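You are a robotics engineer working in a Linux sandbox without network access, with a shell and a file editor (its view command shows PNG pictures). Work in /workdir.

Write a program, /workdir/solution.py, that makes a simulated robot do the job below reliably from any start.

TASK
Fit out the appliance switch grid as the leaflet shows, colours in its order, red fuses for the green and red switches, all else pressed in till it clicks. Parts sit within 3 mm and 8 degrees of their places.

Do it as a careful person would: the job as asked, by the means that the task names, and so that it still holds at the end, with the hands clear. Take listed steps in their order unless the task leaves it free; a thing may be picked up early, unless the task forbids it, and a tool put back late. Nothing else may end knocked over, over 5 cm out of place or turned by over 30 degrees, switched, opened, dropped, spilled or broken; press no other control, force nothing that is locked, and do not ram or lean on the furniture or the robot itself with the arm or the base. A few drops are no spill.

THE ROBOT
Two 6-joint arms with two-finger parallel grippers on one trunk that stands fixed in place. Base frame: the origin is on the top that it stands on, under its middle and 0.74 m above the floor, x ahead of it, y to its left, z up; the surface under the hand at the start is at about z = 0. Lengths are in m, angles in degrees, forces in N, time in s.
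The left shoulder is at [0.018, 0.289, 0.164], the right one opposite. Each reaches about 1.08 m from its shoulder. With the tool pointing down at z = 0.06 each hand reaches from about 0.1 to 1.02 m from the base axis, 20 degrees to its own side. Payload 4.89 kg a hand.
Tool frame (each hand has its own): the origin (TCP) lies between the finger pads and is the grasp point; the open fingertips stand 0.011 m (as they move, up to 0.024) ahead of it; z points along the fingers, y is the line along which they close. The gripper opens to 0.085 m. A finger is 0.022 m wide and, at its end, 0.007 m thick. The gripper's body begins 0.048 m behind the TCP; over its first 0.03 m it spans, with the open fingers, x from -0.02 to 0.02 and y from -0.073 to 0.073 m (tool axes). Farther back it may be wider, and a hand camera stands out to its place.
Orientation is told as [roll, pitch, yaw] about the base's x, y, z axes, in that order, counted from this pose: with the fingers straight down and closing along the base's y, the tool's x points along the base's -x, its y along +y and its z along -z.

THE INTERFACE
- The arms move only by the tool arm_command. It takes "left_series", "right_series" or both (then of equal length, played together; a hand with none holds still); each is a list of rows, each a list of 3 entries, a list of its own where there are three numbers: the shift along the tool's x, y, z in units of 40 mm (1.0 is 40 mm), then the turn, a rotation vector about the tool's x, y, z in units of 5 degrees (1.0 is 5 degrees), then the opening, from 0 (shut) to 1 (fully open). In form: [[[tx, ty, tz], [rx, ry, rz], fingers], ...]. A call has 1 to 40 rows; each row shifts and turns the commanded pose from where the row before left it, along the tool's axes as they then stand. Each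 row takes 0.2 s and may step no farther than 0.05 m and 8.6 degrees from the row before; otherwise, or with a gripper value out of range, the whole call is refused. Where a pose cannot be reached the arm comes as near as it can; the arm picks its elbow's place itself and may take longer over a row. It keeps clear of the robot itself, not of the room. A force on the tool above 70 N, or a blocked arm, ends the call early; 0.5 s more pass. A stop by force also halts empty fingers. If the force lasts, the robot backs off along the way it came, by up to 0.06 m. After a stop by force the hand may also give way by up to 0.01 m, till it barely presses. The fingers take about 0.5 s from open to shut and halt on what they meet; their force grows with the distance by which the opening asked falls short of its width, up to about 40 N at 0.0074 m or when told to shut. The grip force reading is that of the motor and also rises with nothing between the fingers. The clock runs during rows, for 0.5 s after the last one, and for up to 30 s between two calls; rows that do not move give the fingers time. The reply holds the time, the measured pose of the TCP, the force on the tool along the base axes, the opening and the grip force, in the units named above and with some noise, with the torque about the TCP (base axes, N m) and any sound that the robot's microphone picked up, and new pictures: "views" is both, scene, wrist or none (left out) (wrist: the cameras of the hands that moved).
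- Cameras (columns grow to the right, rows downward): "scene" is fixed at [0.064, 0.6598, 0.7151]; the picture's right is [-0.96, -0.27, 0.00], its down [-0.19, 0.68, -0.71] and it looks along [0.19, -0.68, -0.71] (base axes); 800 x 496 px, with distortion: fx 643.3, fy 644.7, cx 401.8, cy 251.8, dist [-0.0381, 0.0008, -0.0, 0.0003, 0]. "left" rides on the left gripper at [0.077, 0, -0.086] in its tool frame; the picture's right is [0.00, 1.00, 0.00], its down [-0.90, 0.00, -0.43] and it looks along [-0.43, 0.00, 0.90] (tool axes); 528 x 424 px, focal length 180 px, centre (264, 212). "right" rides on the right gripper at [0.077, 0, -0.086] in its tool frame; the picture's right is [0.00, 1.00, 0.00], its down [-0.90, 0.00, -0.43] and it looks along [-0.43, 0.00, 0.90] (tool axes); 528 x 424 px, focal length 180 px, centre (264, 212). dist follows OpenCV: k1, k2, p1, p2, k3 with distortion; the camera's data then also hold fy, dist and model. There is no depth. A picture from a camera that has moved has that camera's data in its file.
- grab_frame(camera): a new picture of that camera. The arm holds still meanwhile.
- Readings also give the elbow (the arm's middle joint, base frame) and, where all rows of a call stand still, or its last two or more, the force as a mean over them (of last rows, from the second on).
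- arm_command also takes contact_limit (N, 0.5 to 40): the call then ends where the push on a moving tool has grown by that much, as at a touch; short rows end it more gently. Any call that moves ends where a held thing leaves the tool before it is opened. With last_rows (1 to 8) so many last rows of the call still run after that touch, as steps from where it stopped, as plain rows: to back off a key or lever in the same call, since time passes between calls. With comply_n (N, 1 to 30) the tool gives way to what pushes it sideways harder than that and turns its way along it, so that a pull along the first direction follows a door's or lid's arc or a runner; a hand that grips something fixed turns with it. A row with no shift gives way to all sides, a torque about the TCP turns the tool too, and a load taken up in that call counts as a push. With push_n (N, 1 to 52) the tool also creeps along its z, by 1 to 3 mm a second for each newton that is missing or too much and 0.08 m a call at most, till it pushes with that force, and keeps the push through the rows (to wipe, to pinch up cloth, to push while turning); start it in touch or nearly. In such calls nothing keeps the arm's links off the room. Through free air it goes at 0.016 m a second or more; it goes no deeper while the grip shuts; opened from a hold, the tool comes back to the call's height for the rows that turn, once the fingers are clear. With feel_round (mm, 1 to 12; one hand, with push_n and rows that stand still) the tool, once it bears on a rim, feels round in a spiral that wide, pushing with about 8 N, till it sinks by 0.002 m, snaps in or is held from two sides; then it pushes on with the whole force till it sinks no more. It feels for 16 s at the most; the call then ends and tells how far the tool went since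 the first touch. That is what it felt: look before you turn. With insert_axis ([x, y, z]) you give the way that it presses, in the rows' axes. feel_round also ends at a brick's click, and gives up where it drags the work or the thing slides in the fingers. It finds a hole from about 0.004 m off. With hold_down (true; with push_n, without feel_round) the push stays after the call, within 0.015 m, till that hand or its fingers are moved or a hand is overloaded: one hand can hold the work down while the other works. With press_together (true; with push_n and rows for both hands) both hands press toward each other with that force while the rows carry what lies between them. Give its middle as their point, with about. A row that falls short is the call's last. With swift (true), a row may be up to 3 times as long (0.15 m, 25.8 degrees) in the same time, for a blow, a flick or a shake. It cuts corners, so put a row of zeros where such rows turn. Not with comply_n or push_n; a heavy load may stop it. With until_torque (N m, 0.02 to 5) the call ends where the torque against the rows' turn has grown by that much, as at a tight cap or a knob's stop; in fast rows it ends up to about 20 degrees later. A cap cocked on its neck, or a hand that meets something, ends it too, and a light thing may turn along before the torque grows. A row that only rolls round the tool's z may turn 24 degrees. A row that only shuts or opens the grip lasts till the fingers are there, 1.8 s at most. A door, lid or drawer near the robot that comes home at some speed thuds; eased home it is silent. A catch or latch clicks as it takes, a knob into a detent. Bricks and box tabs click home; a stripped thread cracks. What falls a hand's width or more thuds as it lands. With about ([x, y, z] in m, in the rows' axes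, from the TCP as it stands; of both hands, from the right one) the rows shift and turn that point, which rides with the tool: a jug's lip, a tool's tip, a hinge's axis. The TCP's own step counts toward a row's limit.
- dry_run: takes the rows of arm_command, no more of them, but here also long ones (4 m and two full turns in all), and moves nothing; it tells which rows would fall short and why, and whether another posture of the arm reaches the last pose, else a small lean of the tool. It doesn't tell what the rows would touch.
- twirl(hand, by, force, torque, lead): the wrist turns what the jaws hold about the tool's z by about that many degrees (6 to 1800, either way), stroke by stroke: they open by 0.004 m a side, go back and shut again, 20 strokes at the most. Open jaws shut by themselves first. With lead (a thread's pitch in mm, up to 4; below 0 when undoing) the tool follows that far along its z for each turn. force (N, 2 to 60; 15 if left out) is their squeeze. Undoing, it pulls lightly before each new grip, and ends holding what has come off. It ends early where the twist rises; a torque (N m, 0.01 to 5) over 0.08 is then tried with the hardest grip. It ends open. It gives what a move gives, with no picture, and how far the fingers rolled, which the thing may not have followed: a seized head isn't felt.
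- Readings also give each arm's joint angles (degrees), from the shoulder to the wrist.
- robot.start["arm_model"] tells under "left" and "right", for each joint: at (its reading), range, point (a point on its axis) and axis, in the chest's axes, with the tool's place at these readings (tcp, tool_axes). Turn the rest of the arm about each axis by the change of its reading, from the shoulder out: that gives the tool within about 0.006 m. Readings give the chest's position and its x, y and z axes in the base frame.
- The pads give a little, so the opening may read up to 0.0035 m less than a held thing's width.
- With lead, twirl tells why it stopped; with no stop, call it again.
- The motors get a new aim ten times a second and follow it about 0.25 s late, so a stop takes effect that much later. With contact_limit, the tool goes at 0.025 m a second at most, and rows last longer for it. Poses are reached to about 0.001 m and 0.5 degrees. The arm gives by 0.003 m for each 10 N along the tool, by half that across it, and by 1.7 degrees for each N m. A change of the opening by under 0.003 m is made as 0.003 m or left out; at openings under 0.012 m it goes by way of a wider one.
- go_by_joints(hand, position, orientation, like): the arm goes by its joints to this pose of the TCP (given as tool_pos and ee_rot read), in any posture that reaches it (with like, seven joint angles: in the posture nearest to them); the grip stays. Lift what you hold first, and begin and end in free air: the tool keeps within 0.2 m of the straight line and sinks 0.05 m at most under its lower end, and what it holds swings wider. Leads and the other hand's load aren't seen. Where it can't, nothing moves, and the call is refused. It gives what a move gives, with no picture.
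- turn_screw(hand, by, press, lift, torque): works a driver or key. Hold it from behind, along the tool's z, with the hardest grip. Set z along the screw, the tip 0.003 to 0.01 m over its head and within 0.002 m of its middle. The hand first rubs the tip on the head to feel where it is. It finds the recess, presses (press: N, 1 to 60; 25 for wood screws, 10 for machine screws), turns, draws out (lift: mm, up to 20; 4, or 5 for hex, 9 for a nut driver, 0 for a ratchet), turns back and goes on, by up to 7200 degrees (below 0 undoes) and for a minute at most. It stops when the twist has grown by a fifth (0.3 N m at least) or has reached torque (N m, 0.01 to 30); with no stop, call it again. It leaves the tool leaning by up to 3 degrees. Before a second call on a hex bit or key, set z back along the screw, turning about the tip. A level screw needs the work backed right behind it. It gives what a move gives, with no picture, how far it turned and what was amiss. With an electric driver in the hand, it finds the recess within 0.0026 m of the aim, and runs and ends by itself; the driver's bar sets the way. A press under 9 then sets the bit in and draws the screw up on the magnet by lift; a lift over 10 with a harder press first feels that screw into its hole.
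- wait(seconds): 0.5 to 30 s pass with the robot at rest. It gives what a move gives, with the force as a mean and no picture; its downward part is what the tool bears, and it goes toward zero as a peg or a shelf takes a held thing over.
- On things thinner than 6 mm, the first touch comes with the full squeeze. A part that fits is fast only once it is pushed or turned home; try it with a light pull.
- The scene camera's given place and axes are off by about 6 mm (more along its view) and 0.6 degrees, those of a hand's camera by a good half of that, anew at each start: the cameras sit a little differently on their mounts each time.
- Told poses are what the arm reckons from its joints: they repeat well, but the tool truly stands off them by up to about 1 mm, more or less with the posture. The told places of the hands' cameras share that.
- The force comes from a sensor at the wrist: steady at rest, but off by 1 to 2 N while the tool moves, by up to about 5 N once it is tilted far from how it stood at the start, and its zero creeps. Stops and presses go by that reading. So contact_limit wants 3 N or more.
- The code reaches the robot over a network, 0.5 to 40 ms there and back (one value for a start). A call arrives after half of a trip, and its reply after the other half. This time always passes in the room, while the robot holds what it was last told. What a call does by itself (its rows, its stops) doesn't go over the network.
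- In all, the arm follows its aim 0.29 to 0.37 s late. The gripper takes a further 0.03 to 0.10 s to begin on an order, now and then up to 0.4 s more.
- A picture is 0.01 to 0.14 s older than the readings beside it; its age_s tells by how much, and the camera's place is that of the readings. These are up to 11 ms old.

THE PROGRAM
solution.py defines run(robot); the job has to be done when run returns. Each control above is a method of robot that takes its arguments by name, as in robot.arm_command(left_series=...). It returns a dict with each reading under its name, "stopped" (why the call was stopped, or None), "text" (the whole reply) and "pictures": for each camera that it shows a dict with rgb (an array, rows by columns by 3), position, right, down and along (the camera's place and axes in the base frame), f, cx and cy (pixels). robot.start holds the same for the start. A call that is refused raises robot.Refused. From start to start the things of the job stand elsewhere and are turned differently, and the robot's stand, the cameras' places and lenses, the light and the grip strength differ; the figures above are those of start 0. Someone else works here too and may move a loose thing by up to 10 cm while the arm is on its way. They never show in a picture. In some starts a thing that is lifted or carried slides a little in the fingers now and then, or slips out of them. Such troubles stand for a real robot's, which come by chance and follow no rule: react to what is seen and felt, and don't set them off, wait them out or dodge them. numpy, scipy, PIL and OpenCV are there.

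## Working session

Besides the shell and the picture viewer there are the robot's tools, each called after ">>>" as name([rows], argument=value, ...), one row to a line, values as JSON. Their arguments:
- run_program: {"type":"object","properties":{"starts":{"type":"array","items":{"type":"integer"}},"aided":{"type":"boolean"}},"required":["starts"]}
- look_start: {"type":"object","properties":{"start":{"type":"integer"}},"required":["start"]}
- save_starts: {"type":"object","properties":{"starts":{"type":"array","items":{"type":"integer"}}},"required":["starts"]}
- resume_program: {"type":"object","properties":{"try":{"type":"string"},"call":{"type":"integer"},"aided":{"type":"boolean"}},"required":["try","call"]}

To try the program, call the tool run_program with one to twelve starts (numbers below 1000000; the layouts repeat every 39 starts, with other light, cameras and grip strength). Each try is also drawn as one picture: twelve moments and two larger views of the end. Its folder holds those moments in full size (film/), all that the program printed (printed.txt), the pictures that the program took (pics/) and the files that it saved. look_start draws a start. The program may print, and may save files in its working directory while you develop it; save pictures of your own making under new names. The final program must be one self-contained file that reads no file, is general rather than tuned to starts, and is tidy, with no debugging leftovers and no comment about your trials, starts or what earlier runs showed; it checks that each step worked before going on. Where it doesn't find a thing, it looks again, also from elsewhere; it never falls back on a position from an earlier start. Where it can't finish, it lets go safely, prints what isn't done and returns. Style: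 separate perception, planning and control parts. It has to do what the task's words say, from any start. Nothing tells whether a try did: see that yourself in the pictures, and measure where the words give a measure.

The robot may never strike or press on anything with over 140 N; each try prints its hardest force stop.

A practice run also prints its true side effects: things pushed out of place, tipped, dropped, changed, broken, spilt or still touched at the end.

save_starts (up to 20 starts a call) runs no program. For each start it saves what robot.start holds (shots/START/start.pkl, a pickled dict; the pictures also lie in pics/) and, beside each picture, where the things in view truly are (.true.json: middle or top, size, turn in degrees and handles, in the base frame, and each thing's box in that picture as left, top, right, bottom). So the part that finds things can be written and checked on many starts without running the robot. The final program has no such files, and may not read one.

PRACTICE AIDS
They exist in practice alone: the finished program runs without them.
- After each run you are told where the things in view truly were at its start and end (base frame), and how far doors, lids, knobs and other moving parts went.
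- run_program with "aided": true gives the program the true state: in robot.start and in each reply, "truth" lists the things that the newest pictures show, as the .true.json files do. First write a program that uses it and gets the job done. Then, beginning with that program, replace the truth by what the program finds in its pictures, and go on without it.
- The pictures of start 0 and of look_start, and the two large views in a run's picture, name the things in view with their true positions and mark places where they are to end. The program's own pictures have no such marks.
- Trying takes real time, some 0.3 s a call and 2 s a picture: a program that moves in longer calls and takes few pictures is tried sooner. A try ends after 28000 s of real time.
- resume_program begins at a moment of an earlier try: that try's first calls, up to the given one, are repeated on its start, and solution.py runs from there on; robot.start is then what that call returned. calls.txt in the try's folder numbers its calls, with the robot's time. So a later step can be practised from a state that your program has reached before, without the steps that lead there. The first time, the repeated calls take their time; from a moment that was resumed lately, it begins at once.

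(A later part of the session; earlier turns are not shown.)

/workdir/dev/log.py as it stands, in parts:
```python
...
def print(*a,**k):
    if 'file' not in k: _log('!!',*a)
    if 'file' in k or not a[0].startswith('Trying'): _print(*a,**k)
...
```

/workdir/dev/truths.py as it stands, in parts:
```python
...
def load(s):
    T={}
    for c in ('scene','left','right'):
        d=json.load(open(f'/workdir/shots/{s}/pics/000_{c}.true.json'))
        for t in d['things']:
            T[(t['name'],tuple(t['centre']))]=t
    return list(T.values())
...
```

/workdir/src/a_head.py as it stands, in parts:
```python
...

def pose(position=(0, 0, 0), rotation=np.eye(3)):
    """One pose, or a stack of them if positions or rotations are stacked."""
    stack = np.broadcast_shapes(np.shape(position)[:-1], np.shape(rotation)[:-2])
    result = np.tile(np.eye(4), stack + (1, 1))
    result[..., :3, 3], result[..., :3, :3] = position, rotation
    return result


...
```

View /workdir/view/s396.png

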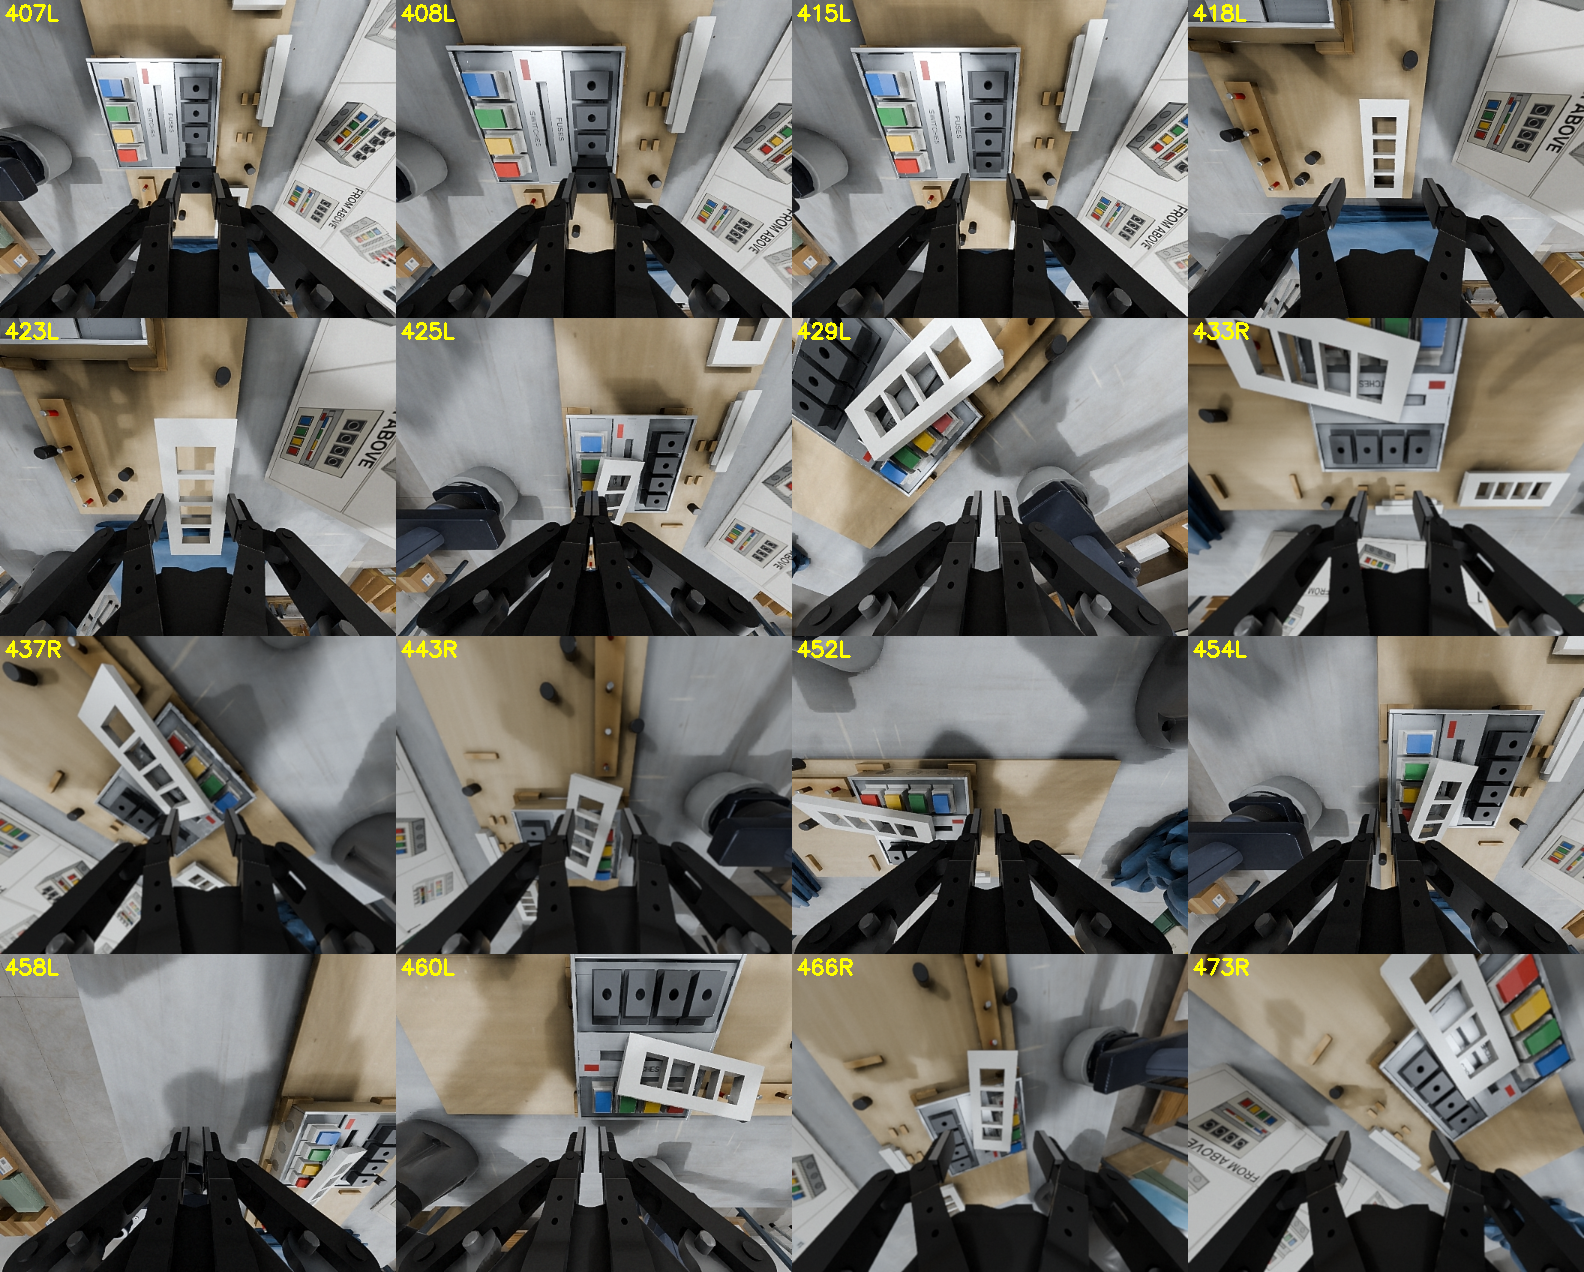

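>>> run_program(starts=[404,405,406,408,410,411])

```text
start 404: the program ran to its end; ended at 984 s after 512 calls; force stops 0; side effects: none; picture: runs/039_start404/film.png
truly, at the start (base frame, m): brown fuse middle [0.24, -0.157, 0.025], turned -90.0 degrees; red fuse middle [0.24, -0.115, 0.025], turned -90.0 degrees; brown fuse middle [0.24, -0.199, 0.025], turned -90.0 degrees; red fuse middle [0.24, -0.241, 0.025], turned -90.0 degrees; blue fridge switch middle [0.245, 0.227, 0.034], turned -90.0 degrees; fuse holder middle [0.297, 0.146, 0.024], turned 13.0 degrees; fuse cap middle [0.458, 0.037, 0.021], turned -4.0 degrees; green hood switch middle [0.157, 0.124, 0.013], turned 72.0 degrees; fuse holder middle [0.308, 0.206, 0.024], turned 21.0 degrees; fuse cap middle [0.203, 0.123, 0.021], turned 89.0 degrees; yellow washer switch middle [0.245, 0.273, 0.034], turned -90.0 degrees; fuse holder middle [0.18, 0.192, 0.019], turned -115.0 degrees; fuse cap middle [0.286, -0.202, 0.021], turned 92.0 degrees; red hob switch middle [0.245, 0.181, 0.034], turned -90.0 degrees; fuse holder middle [0.344, 0.276, 0.024], turned -69.0 degrees; fuse cap middle [0.272, -0.244, 0.021], turned 71.0 degrees
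truly, at the end (base frame, m): blue fridge switch middle [0.242, 0.052, 0.046], turned -90.0 degrees; fuse holder middle [0.338, -0.004, 0.043], turned 90.0 degrees; fuse cap middle [0.338, 0.052, 0.071], turned -57.0 degrees; green hood switch middle [0.242, 0.024, 0.046], turned -90.0 degrees; fuse holder middle [0.338, 0.052, 0.043], turned 91.0 degrees; fuse cap middle [0.338, -0.004, 0.071], turned 116.0 degrees; yellow washer switch middle [0.242, -0.004, 0.046], turned -90.0 degrees; fuse holder middle [0.338, 0.024, 0.043], turned 90.0 degrees; fuse cap middle [0.338, 0.024, 0.071], turned 66.0 degrees; red hob switch middle [0.242, -0.032, 0.046], turned -90.0 degrees; fuse holder middle [0.338, -0.032, 0.043], turned 90.0 degrees; fuse cap middle [0.338, -0.032, 0.071], turned -21.0 degrees; cover plate middle [0.338, 0.01, 0.056], turned -90.0 degrees; cover plate middle [0.242, 0.01, 0.056], turned -90.0 degrees; name strip middle [0.29, 0.01, 0.056], turned -90.0 degrees
Trying again: the arm fell short
All is fitted.

start 405: the program ran to its end; ended at 1346 s after 640 calls; force stops 0; side effects: none; picture: runs/039_start405/film.png
truly, at the start (base frame, m): blue fridge switch middle [0.163, 0.094, 0.013], turned 58.0 degrees; fuse holder middle [0.21, 0.186, 0.024], turned 100.0 degrees; fuse cap middle [0.174, -0.024, 0.009], turned -167.0 degrees; green hood switch middle [0.479, 0.019, 0.017], turned 0.0 degrees; fuse holder middle [0.315, 0.134, 0.024], turned 65.0 degrees; fuse cap middle [0.455, -0.078, 0.021], turned 162.0 degrees; yellow washer switch middle [0.234, 0.292, 0.025], turned -157.0 degrees; fuse holder middle [0.476, 0.187, 0.019], turned -10.0 degrees; fuse cap middle [0.317, -0.199, 0.021], turned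 86.0 degrees; red hob switch middle [0.252, 0.125, 0.025], turned -114.0 degrees; fuse holder middle [0.305, 0.296, 0.024], turned -54.0 degrees; fuse cap middle [0.476, -0.216, 0.008], turned -91.0 degrees; cover plate middle [0.41, 0.21, 0.024], turned -90.0 degrees; cover plate middle [0.41, -0.19, 0.024], turned -90.0 degrees; name strip middle [0.42, 0.01, 0.025], turned -90.0 degrees; blue work t-shirt middle [0.378, 0.479, 0.054], its own corners (two of the hem, then the upper outer ends) [[0.467, 0.449, 0.002], [0.418, 0.468, 0.001], [0.481, 0.54, 0.016], [0.451, 0.522, 0.005]], the middle of its top edge [0.349, 0.484, 0.098], 10% lying open
truly, at the end (base frame, m): blue fridge switch middle [0.243, 0.052, 0.046], turned -90.0 degrees; fuse holder middle [0.339, 0.024, 0.043], turned -90.0 degrees; fuse cap middle [0.339, -0.004, 0.071], turned 129.0 degrees; green hood switch middle [0.243, 0.024, 0.046], turned 90.0 degrees; fuse holder middle [0.339, 0.052, 0.043], turned -90.0 degrees; fuse cap middle [0.339, 0.052, 0.071], turned -128.0 degrees; yellow washer switch middle [0.243, -0.004, 0.046], turned -90.0 degrees; fuse holder middle [0.339, -0.032, 0.043], turned 90.0 degrees; fuse cap middle [0.339, 0.024, 0.071], turned 155.0 degrees; red hob switch middle [0.243, -0.032, 0.046], turned -90.0 degrees; fuse holder middle [0.339, -0.004, 0.043], turned 90.0 degrees; fuse cap middle [0.339, -0.032, 0.071], turned -133.0 degrees; cover plate middle [0.339, 0.01, 0.056], turned -90.0 degrees; cover plate middle [0.243, 0.01, 0.056], turned -90.0 degrees; name strip middle [0.291, 0.01, 0.056], turned -90.0 degrees
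Trying again: the fingers did not get the blue switch
Trying again: the other hand cannot take the fuse cap
All is fitted.

start 406: the program ran to its end; ended at 1413 s after 665 calls; force stops 0; side effects: none; picture: runs/039_start406/film.png
truly, at the start (base frame, m): blue fridge switch middle [0.343, 0.113, 0.025], turned -90.0 degrees; fuse holder middle [0.154, 0.135, 0.012], turned 106.0 degrees; fuse cap middle [0.48, -0.103, 0.008], turned 179.0 degrees; green hood switch middle [0.245, 0.085, 0.034], turned -90.0 degrees; fuse holder middle [0.163, 0.046, 0.012], turned -136.0 degrees; fuse cap middle [0.29, 0.058, 0.021], turned 162.0 degrees; yellow washer switch middle [0.203, 0.209, 0.025], turned -113.0 degrees; fuse holder middle [0.325, 0.177, 0.031], turned -90.0 degrees; fuse cap middle [0.268, -0.283, 0.021], turned 40.0 degrees; red hob switch middle [0.245, 0.131, 0.034], turned -90.0 degrees; fuse holder middle [0.325, 0.223, 0.031], turned -90.0 degrees; fuse cap middle [0.164, -0.262, 0.009], turned 28.0 degrees; cover plate middle [0.41, 0.16, 0.024], turned -90.0 degrees; cover plate middle [0.41, -0.24, 0.024], turned -90.0 degrees; name strip middle [0.42, -0.04, 0.025], turned -90.0 degrees; switch grid leaflet middle [0.624, 0.048, 0.133], turned -86.0 degrees
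truly, at the end (base frame, m): blue fridge switch middle [0.243, 0.001, 0.046], turned 90.0 degrees; fuse holder middle [0.339, -0.055, 0.043], turned -90.0 degrees; fuse cap middle [0.339, -0.055, 0.071], turned 91.0 degrees; green hood switch middle [0.243, -0.027, 0.046], turned -90.0 degrees; fuse holder middle [0.339, -0.083, 0.043], turned -90.0 degrees; fuse cap middle [0.339, 0.001, 0.071], turned 160.0 degrees; yellow washer switch middle [0.243, -0.055, 0.046], turned -90.0 degrees; fuse holder middle [0.339, 0.001, 0.043], turned -90.0 degrees; fuse cap middle [0.339, -0.027, 0.071], turned 124.0 degrees; red hob switch middle [0.243, -0.083, 0.046], turned -90.0 degrees; fuse holder middle [0.339, -0.027, 0.043], turned -90.0 degrees; fuse cap middle [0.339, -0.083, 0.071], turned -145.0 degrees; cover plate middle [0.243, -0.041, 0.056], turned -90.0 degrees; cover plate middle [0.339, -0.041, 0.056], turned -90.0 degrees; name strip middle [0.291, -0.041, 0.056], turned -90.0 degrees
Trying again: the other hand cannot take the fuse cap
Trying again: the other hand cannot take the fuse cap
Trying again: the other hand cannot take the fuse cap
All is fitted.

start 408: the program ran to its end; ended at 1078 s after 548 calls; force stops 0; side effects: none; picture: runs/039_start408/film.png
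truly, at the start (base frame, m): brown fuse middle [0.24, -0.107, 0.025], turned -90.0 degrees; red fuse middle [0.24, -0.065, 0.025], turned -90.0 degrees; brown fuse middle [0.24, -0.149, 0.025], turned -90.0 degrees; red fuse middle [0.24, -0.191, 0.025], turned -90.0 degrees; blue fridge switch middle [0.48, 0.051, 0.017], turned 3.0 degrees; fuse holder middle [0.311, 0.17, 0.024], turned -49.0 degrees; fuse cap middle [0.189, 0.042, 0.009], turned 92.0 degrees; green hood switch middle [0.169, 0.293, 0.013], turned 37.0 degrees; fuse holder middle [0.166, 0.161, 0.012], turned -109.0 degrees; fuse cap middle [0.269, -0.051, 0.021], turned -157.0 degrees; yellow washer switch middle [0.227, 0.332, 0.025], turned 128.0 degrees; fuse holder middle [0.332, -0.05, 0.024], turned 43.0 degrees; fuse cap middle [0.284, -0.153, 0.021], turned -154.0 degrees; red hob switch middle [0.244, 0.26, 0.025], turned -157.0 degrees; fuse holder middle [0.305, 0.336, 0.024], turned -68.0 degrees; fuse cap middle [0.214, -0.174, 0.021], turned 115.0 degrees
truly, at the end (base frame, m): blue fridge switch middle [0.244, 0.103, 0.046], turned -90.0 degrees; fuse holder middle [0.34, 0.047, 0.043], turned 90.0 degrees; fuse cap middle [0.34, 0.047, 0.071], turned -174.0 degrees; green hood switch middle [0.244, 0.075, 0.046], turned -90.0 degrees; fuse holder middle [0.34, 0.075, 0.043], turned -91.0 degrees; fuse cap middle [0.34, 0.075, 0.071], turned -79.0 degrees; yellow washer switch middle [0.244, 0.047, 0.046], turned -90.0 degrees; fuse holder middle [0.34, 0.019, 0.043], turned -90.0 degrees; fuse cap middle [0.34, 0.103, 0.071], turned 158.0 degrees; red hob switch middle [0.244, 0.019, 0.046], turned -90.0 degrees; fuse holder middle [0.34, 0.103, 0.043], turned 90.0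 degrees; fuse cap middle [0.34, 0.019, 0.071], turned -163.0 degrees; cover plate middle [0.34, 0.061, 0.056], turned -90.0 degrees; cover plate middle [0.244, 0.061, 0.056], turned -90.0 degrees; name strip middle [0.292, 0.061, 0.056], turned -90.0 degrees
All is fitted.

start 410: the program ran to its end; ended at 1261 s after 610 calls; force stops 0; side effects: none; picture: runs/039_start410/film.png
truly, at the start (base frame, m): brown fuse middle [0.24, -0.207, 0.025], turned -90.0 degrees; red fuse middle [0.24, -0.165, 0.025], turned -90.0 degrees; brown fuse middle [0.24, -0.249, 0.025], turned -90.0 degrees; red fuse middle [0.24, -0.291, 0.025], turned -90.0 degrees; blue fridge switch middle [0.479, 0.027, 0.018], turned -2.0 degrees; fuse holder middle [0.17, -0.067, 0.012], turned 99.0 degrees; fuse cap middle [0.157, -0.205, 0.009], turned -81.0 degrees; green hood switch middle [0.406, -0.137, 0.025], turned 87.0 degrees; fuse holder middle [0.176, 0.185, 0.016], turned -167.0 degrees; yellow washer switch middle [0.271, 0.239, 0.025], turned 101.0 degrees; fuse holder middle [0.163, 0.049, 0.012], turned -129.0 degrees; fuse cap middle [0.292, -0.259, 0.021], turned 66.0 degrees; red hob switch middle [0.325, -0.185, 0.025], turned -13.0 degrees; fuse holder middle [0.337, 0.243, 0.024], turned 28.0 degrees; fuse cap middle [0.182, -0.294, 0.008], turned -92.0 degrees; cover plate middle [0.41, 0.16, 0.024], turned -90.0 degrees
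truly, at the end (base frame, m): blue fridge switch middle [0.246, 0.0, 0.046], turned 90.0 degrees; fuse holder middle [0.342, -0.084, 0.043], turned 90.0 degrees; fuse cap middle [0.342, -0.028, 0.071], turned -96.0 degrees; green hood switch middle [0.246, -0.028, 0.046], turned -90.0 degrees; fuse holder middle [0.342, -0.056, 0.043], turned -90.0 degrees; fuse cap middle [0.342, -0.056, 0.071], turned 125.0 degrees; yellow washer switch middle [0.246, -0.056, 0.046], turned -90.0 degrees; fuse holder middle [0.342, -0.028, 0.043], turned -90.0 degrees; fuse cap middle [0.342, 0.0, 0.071], turned 40.0 degrees; red hob switch middle [0.246, -0.084, 0.046], turned -90.0 degrees; fuse holder middle [0.342, 0.0, 0.043], turned 90.0 degrees; fuse cap middle [0.342, -0.084, 0.071], turned -138.0 degrees; cover plate middle [0.246, -0.042, 0.056], turned -91.0 degrees; cover plate middle [0.342, -0.042, 0.056], turned -90.0 degrees; name strip middle [0.294, -0.042, 0.056], turned -90.0 degrees
Trying again: the other hand cannot take the fuse cap
All is fitted.

start 411: the program ran to its end; ended at 1056 s after 558 calls; force stops 0; side effects: none; picture: runs/039_start411/film.png
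truly, at the start (base frame, m): brown fuse middle [0.24, -0.157, 0.025], turned -90.0 degrees; red fuse middle [0.24, -0.115, 0.025], turned -90.0 degrees; brown fuse middle [0.24, -0.199, 0.025], turned -90.0 degrees; red fuse middle [0.24, -0.241, 0.025], turned -90.0 degrees; blue fridge switch middle [0.176, -0.012, 0.013], turned -7.0 degrees; fuse holder middle [0.153, 0.205, 0.012], turned 164.0 degrees; fuse cap middle [0.164, -0.165, 0.009], turned -139.0 degrees; green hood switch middle [0.178, 0.145, 0.013], turned -1.0 degrees; fuse holder middle [0.253, 0.137, 0.024], turned -164.0 degrees; fuse cap middle [0.416, -0.047, 0.021], turned 114.0 degrees; yellow washer switch middle [0.219, 0.271, 0.025], turned 39.0 degrees; fuse holder middle [0.161, 0.061, 0.012], turned -76.0 degrees; fuse cap middle [0.315, -0.207, 0.021], turned -90.0 degrees; red hob switch middle [0.32, 0.221, 0.025], turned -91.0 degrees; fuse holder middle [0.325, 0.273, 0.031], turned -90.0 degrees; fuse cap middle [0.495, -0.209, 0.009], turned -43.0 degrees
truly, at the end (base frame, m): blue fridge switch middle [0.243, 0.052, 0.046], turned 90.0 degrees; fuse holder middle [0.339, -0.004, 0.043], turned -90.0 degrees; fuse cap middle [0.339, -0.004, 0.071], turned -155.0 degrees; green hood switch middle [0.243, 0.024, 0.046], turned -90.0 degrees; fuse holder middle [0.339, 0.024, 0.043], turned -90.0 degrees; fuse cap middle [0.339, 0.052, 0.071], turned 123.0 degrees; yellow washer switch middle [0.243, -0.004, 0.046], turned -90.0 degrees; fuse holder middle [0.339, -0.032, 0.043], turned 90.0 degrees; fuse cap middle [0.339, 0.024, 0.071], turned -17.0 degrees; red hob switch middle [0.243, -0.032, 0.046], turned -90.0 degrees; fuse holder middle [0.339, 0.052, 0.043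], turned -90.0 degrees; fuse cap middle [0.339, -0.032, 0.071], turned 48.0 degrees; cover plate middle [0.339, 0.01, 0.056], turned -90.0 degrees; cover plate middle [0.243, 0.01, 0.056], turned -90.0 degrees; name strip middle [0.291, 0.01, 0.056], turned -90.0 degrees
All is fitted.
```

```bash
cd /workdir; cat > dev/fuse_sheet.py <<'P'
import cv2,numpy as np,json,glob,sys
# usage: fuse_sheet.py out.png run:x:y ...   (x, y: true middle of the box at the end)
tiles=[]
for arg in sys.argv[2:]:
    run,x,y=arg.split(':'); x,y=float(x),float(y); d=glob.glob(f'runs/*_start{run}')[0] if '_' not in run else 'runs/'+run
    best=None; files=sorted(glob.glob(d+'/pics/*_left.json')+glob.glob(d+'/pics/*_right.json'),key=lambda f:int(f.split('/')[-1].split('_')[0]))
    for f in files[len(files)//2:]:
        c=json.load(open(f)); R=np.array([c['right'],c['down'],c['along']]); p=np.array(c['position'])
        def pr(P):
            L=(np.array(P)-p)@R.T; return L[:,:2]/L[:,2:]*c['f']+[c['cx'],c['cy']],L[:,2]
        cols=[0.042,0.014,-0.014,-0.042]
        px,z=pr([[x+0.048,y+k,0.066] for k in cols]); sw,_=pr([[x-0.048,y+k,0.066] for k in cols])
        if z.min()<0.04 or z.max()>0.25 or (np.vstack([px,sw])<8).any() or (np.vstack([px,sw])>[520,400]).any(): continue
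        im=cv2.imread(f[:-4]+'png'); s=[]
        for u,v in px.round().astype(int):
            w=np.log(im[v-3:v+4,u-3:u+4].astype(float)+8); s.append(np.sort((w[...,2]-w[...,1]).ravel())[-4])
        score=np.minimum(s,0.4).sum()-z.mean()
        if best is None or score>best[0]: best=(score,f,im,np.vstack([px,sw]),s)
    score,f,im,pts,s=best; m=(pts.min(0)+pts.max(0))/2; r=int(np.ptp(pts,axis=0).max()/2+22)
    t=cv2.resize(cv2.getRectSubPix(im,(2*r,2*r),tuple(m)),(390,390),interpolation=cv2.INTER_CUBIC)
    cv2.putText(t,run+' '+f.split('/')[-1][:-5],(4,20),0,0.6,(0,255,255),2); tiles.append(t); print(run,np.round(s,2))
while len(tiles)%4: tiles.append(tiles[0]*0)
cv2.imwrite(sys.argv[1],np.vstack([np.hstack(tiles[i:i+4]) for i in range(0,len(tiles),4)]))
P
python dev/fuse_sheet.py view/fuses.png 391:.292:.010 393:.291:.010 394:.291:.010 395:.291:.010 037_start396:.241:.060 398:.241:.110 404:.290:.010 405:.291:.010 406:.291:-.041 408:.292:.061 410:.294:-.042 411:.291:.010
```

```text
391 [0.02 1.59 0.34 0.85]
393 [0.38 0.   0.31 1.24]
394 [0.22 0.33 0.49 0.21]
395 [0.39 0.08 0.44 1.73]
037_start396 [-0.01  0.38  0.17  0.34]
398 [0.06 1.67 0.43 1.76]
404 [0.32 0.08 0.36 1.68]
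405 [0.06 1.52 0.36 0.91]
406 [0.22 0.11 0.29 0.12]
408 [0.15 1.5  0.49 1.79]
410 [0.16 0.15 0.14 1.04]
411 [0.08 1.5  0.38 1.28]
```

View /workdir/view/fuses.png

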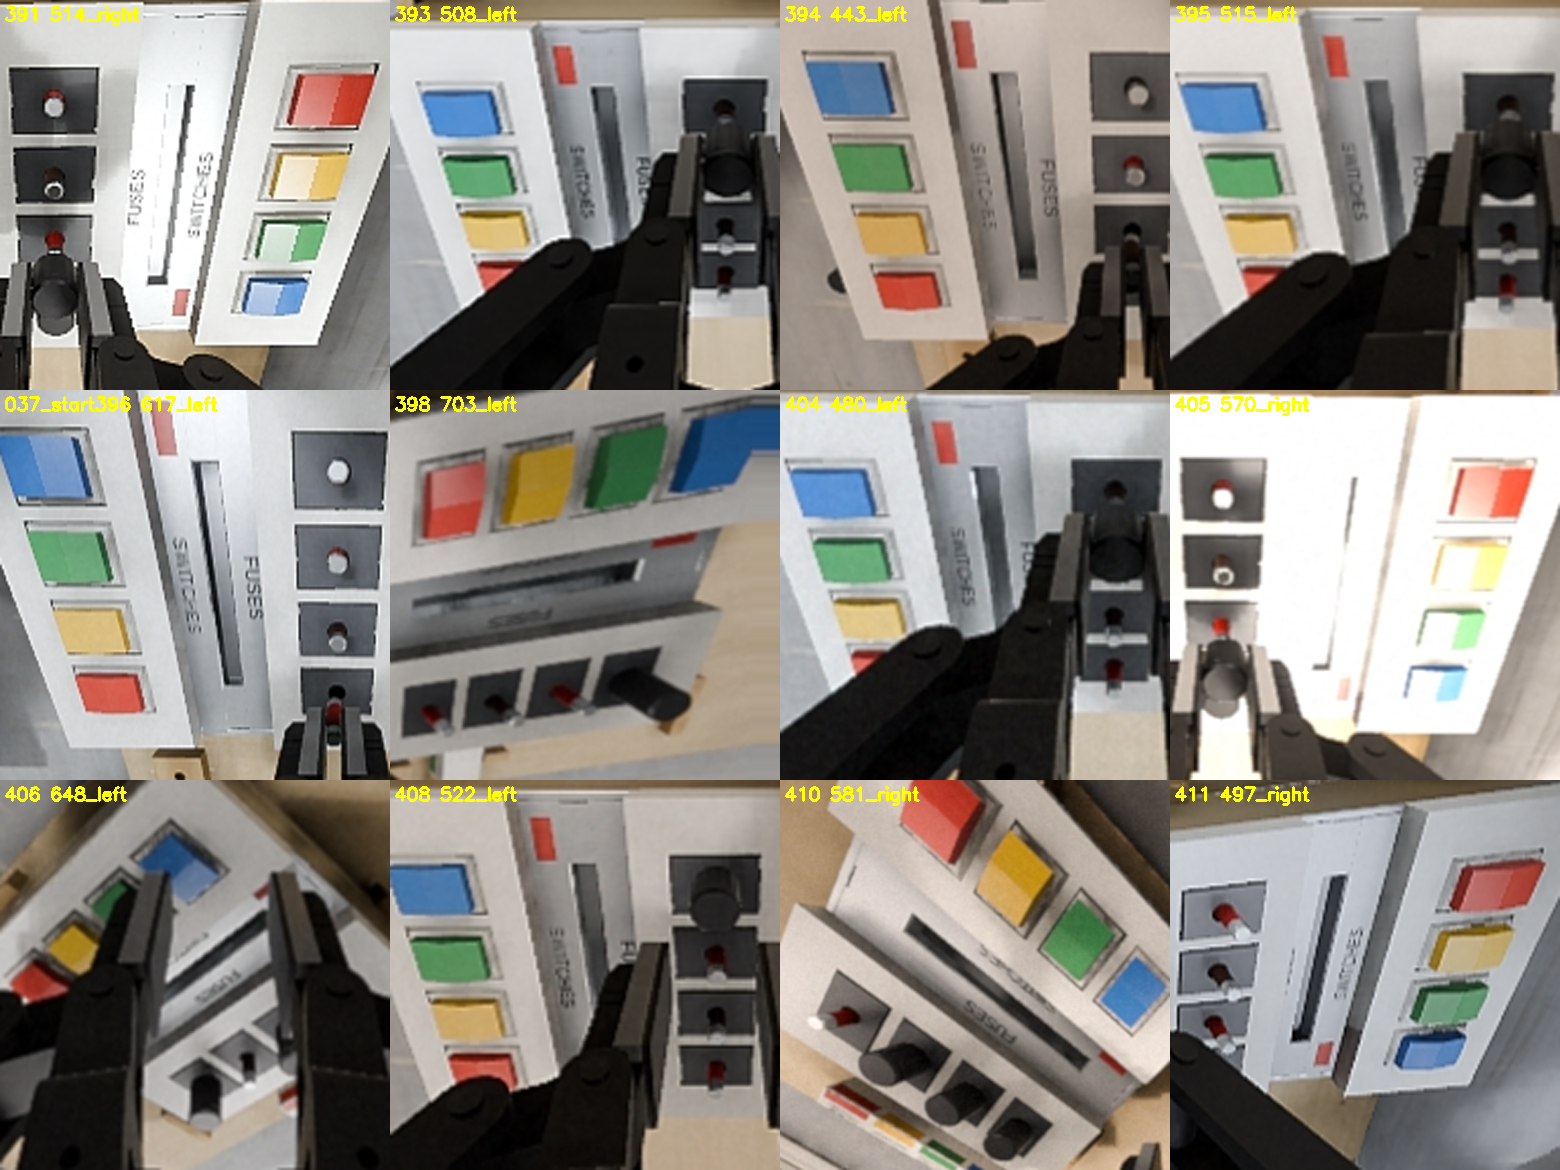

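```bash
cd /workdir; cat > dev/fuse_cols.py <<'P'
import cv2,numpy as np,json,glob,sys
rows=[]
for arg in sys.argv[2:]:
    run,x,y=arg.split(':'); x,y=float(x),float(y); d=glob.glob(f'runs/*_start{run}')[0] if '_' not in run else 'runs/'+run
    files=sorted(glob.glob(d+'/pics/*_left.json')+glob.glob(d+'/pics/*_right.json'),key=lambda f:int(f.split('/')[-1].split('_')[0]))
    cands=[[] for _ in range(4)]
    for f in files[len(files)//2:]:
        c=json.load(open(f)); R=np.array([c['right'],c['down'],c['along']]); p=np.array(c['position']); im=None
        for i,k in enumerate([0.042,0.014,-0.014,-0.042]):
            P=np.array([x+0.048,y+k,0.066]); L=(P-p)@R.T
            if not 0.04<L[2]<0.2 or np.linalg.norm((P-p)[:2])/np.linalg.norm(P-p)<0.3: continue
            u,v=L[:2]/L[2]*c['f']+[c['cx'],c['cy']]
            if not(20<u<508 and 20<v<400): continue
            im=cv2.imread(f[:-4]+'png') if im is None else im
            t=cv2.getRectSubPix(im,(11,11),(u,v)); w=np.log(t.astype(float)+8); red=np.sort((w[...,2]-w[...,1]).ravel())[-5]
            dark=np.median(cv2.getRectSubPix(im,(17,17),(u,v)))<120
            if red>0.25 and dark: cands[i].append((int(f.split('/')[-1].split('_')[0]),red,cv2.getRectSubPix(im,(36,36),(u,v))))
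    tiles=[]
    for c in cands:
        t=np.zeros((130,130,3),np.uint8)
        if c:
            med=np.median([r for _,r,_ in c]); n,r,t=min(c[-4:],key=lambda e:abs(e[1]-med)); t=cv2.resize(cv2.convertScaleAbs(t,alpha=1.5),(130,130),interpolation=cv2.INTER_CUBIC)
        tiles.append(t)
    print(run,[f'{np.median([r for _,r,_ in c]):.2f}x{len(c)}' if c else None for c in cands])
    row=np.hstack(tiles+[np.zeros((130,10,3),np.uint8)]); cv2.putText(row,run[-3:],(2,14),0,0.55,(0,255,255),2); rows.append(row)
while len(rows)%2: rows.append(rows[0]*0)
cv2.imwrite(sys.argv[1],np.vstack([np.hstack(rows[i:i+2]) for i in range(0,len(rows),2)]))
P
python dev/fuse_cols.py view/fuses2.png 391:.292:.010 393:.291:.010 394:.291:.010 395:.291:.010 037_start396:.241:.060 398:.241:.110 404:.290:.010 405:.291:.010 406:.291:-.041 408:.292:.061 410:.294:-.042 411:.291:.010
```

```text
391 ['0.36x1', '1.07x6', '0.33x5', '1.22x6']
393 ['0.32x4', '1.42x5', '0.30x5', '1.38x11']
394 ['0.43x6', '1.30x9', '0.36x8', '1.31x10']
395 ['0.34x5', '1.31x6', '0.30x9', '1.47x8']
037_start396 ['0.31x5', '1.22x10', '0.34x7', '1.40x12']
398 ['0.31x2', '1.14x9', '0.36x6', '1.36x10']
404 ['0.30x5', '1.28x9', '0.31x7', '1.44x14']
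405 ['0.40x2', '1.10x4', '0.34x3', '0.93x5']
406 ['0.37x3', '1.01x16', '0.40x11', '1.31x7']
408 ['0.38x4', '1.52x4', '0.36x6', '1.46x7']
410 ['0.42x1', '0.60x3', '0.44x1', '0.77x9']
411 ['0.31x3', '1.32x11', '0.31x7', '1.24x7']
```

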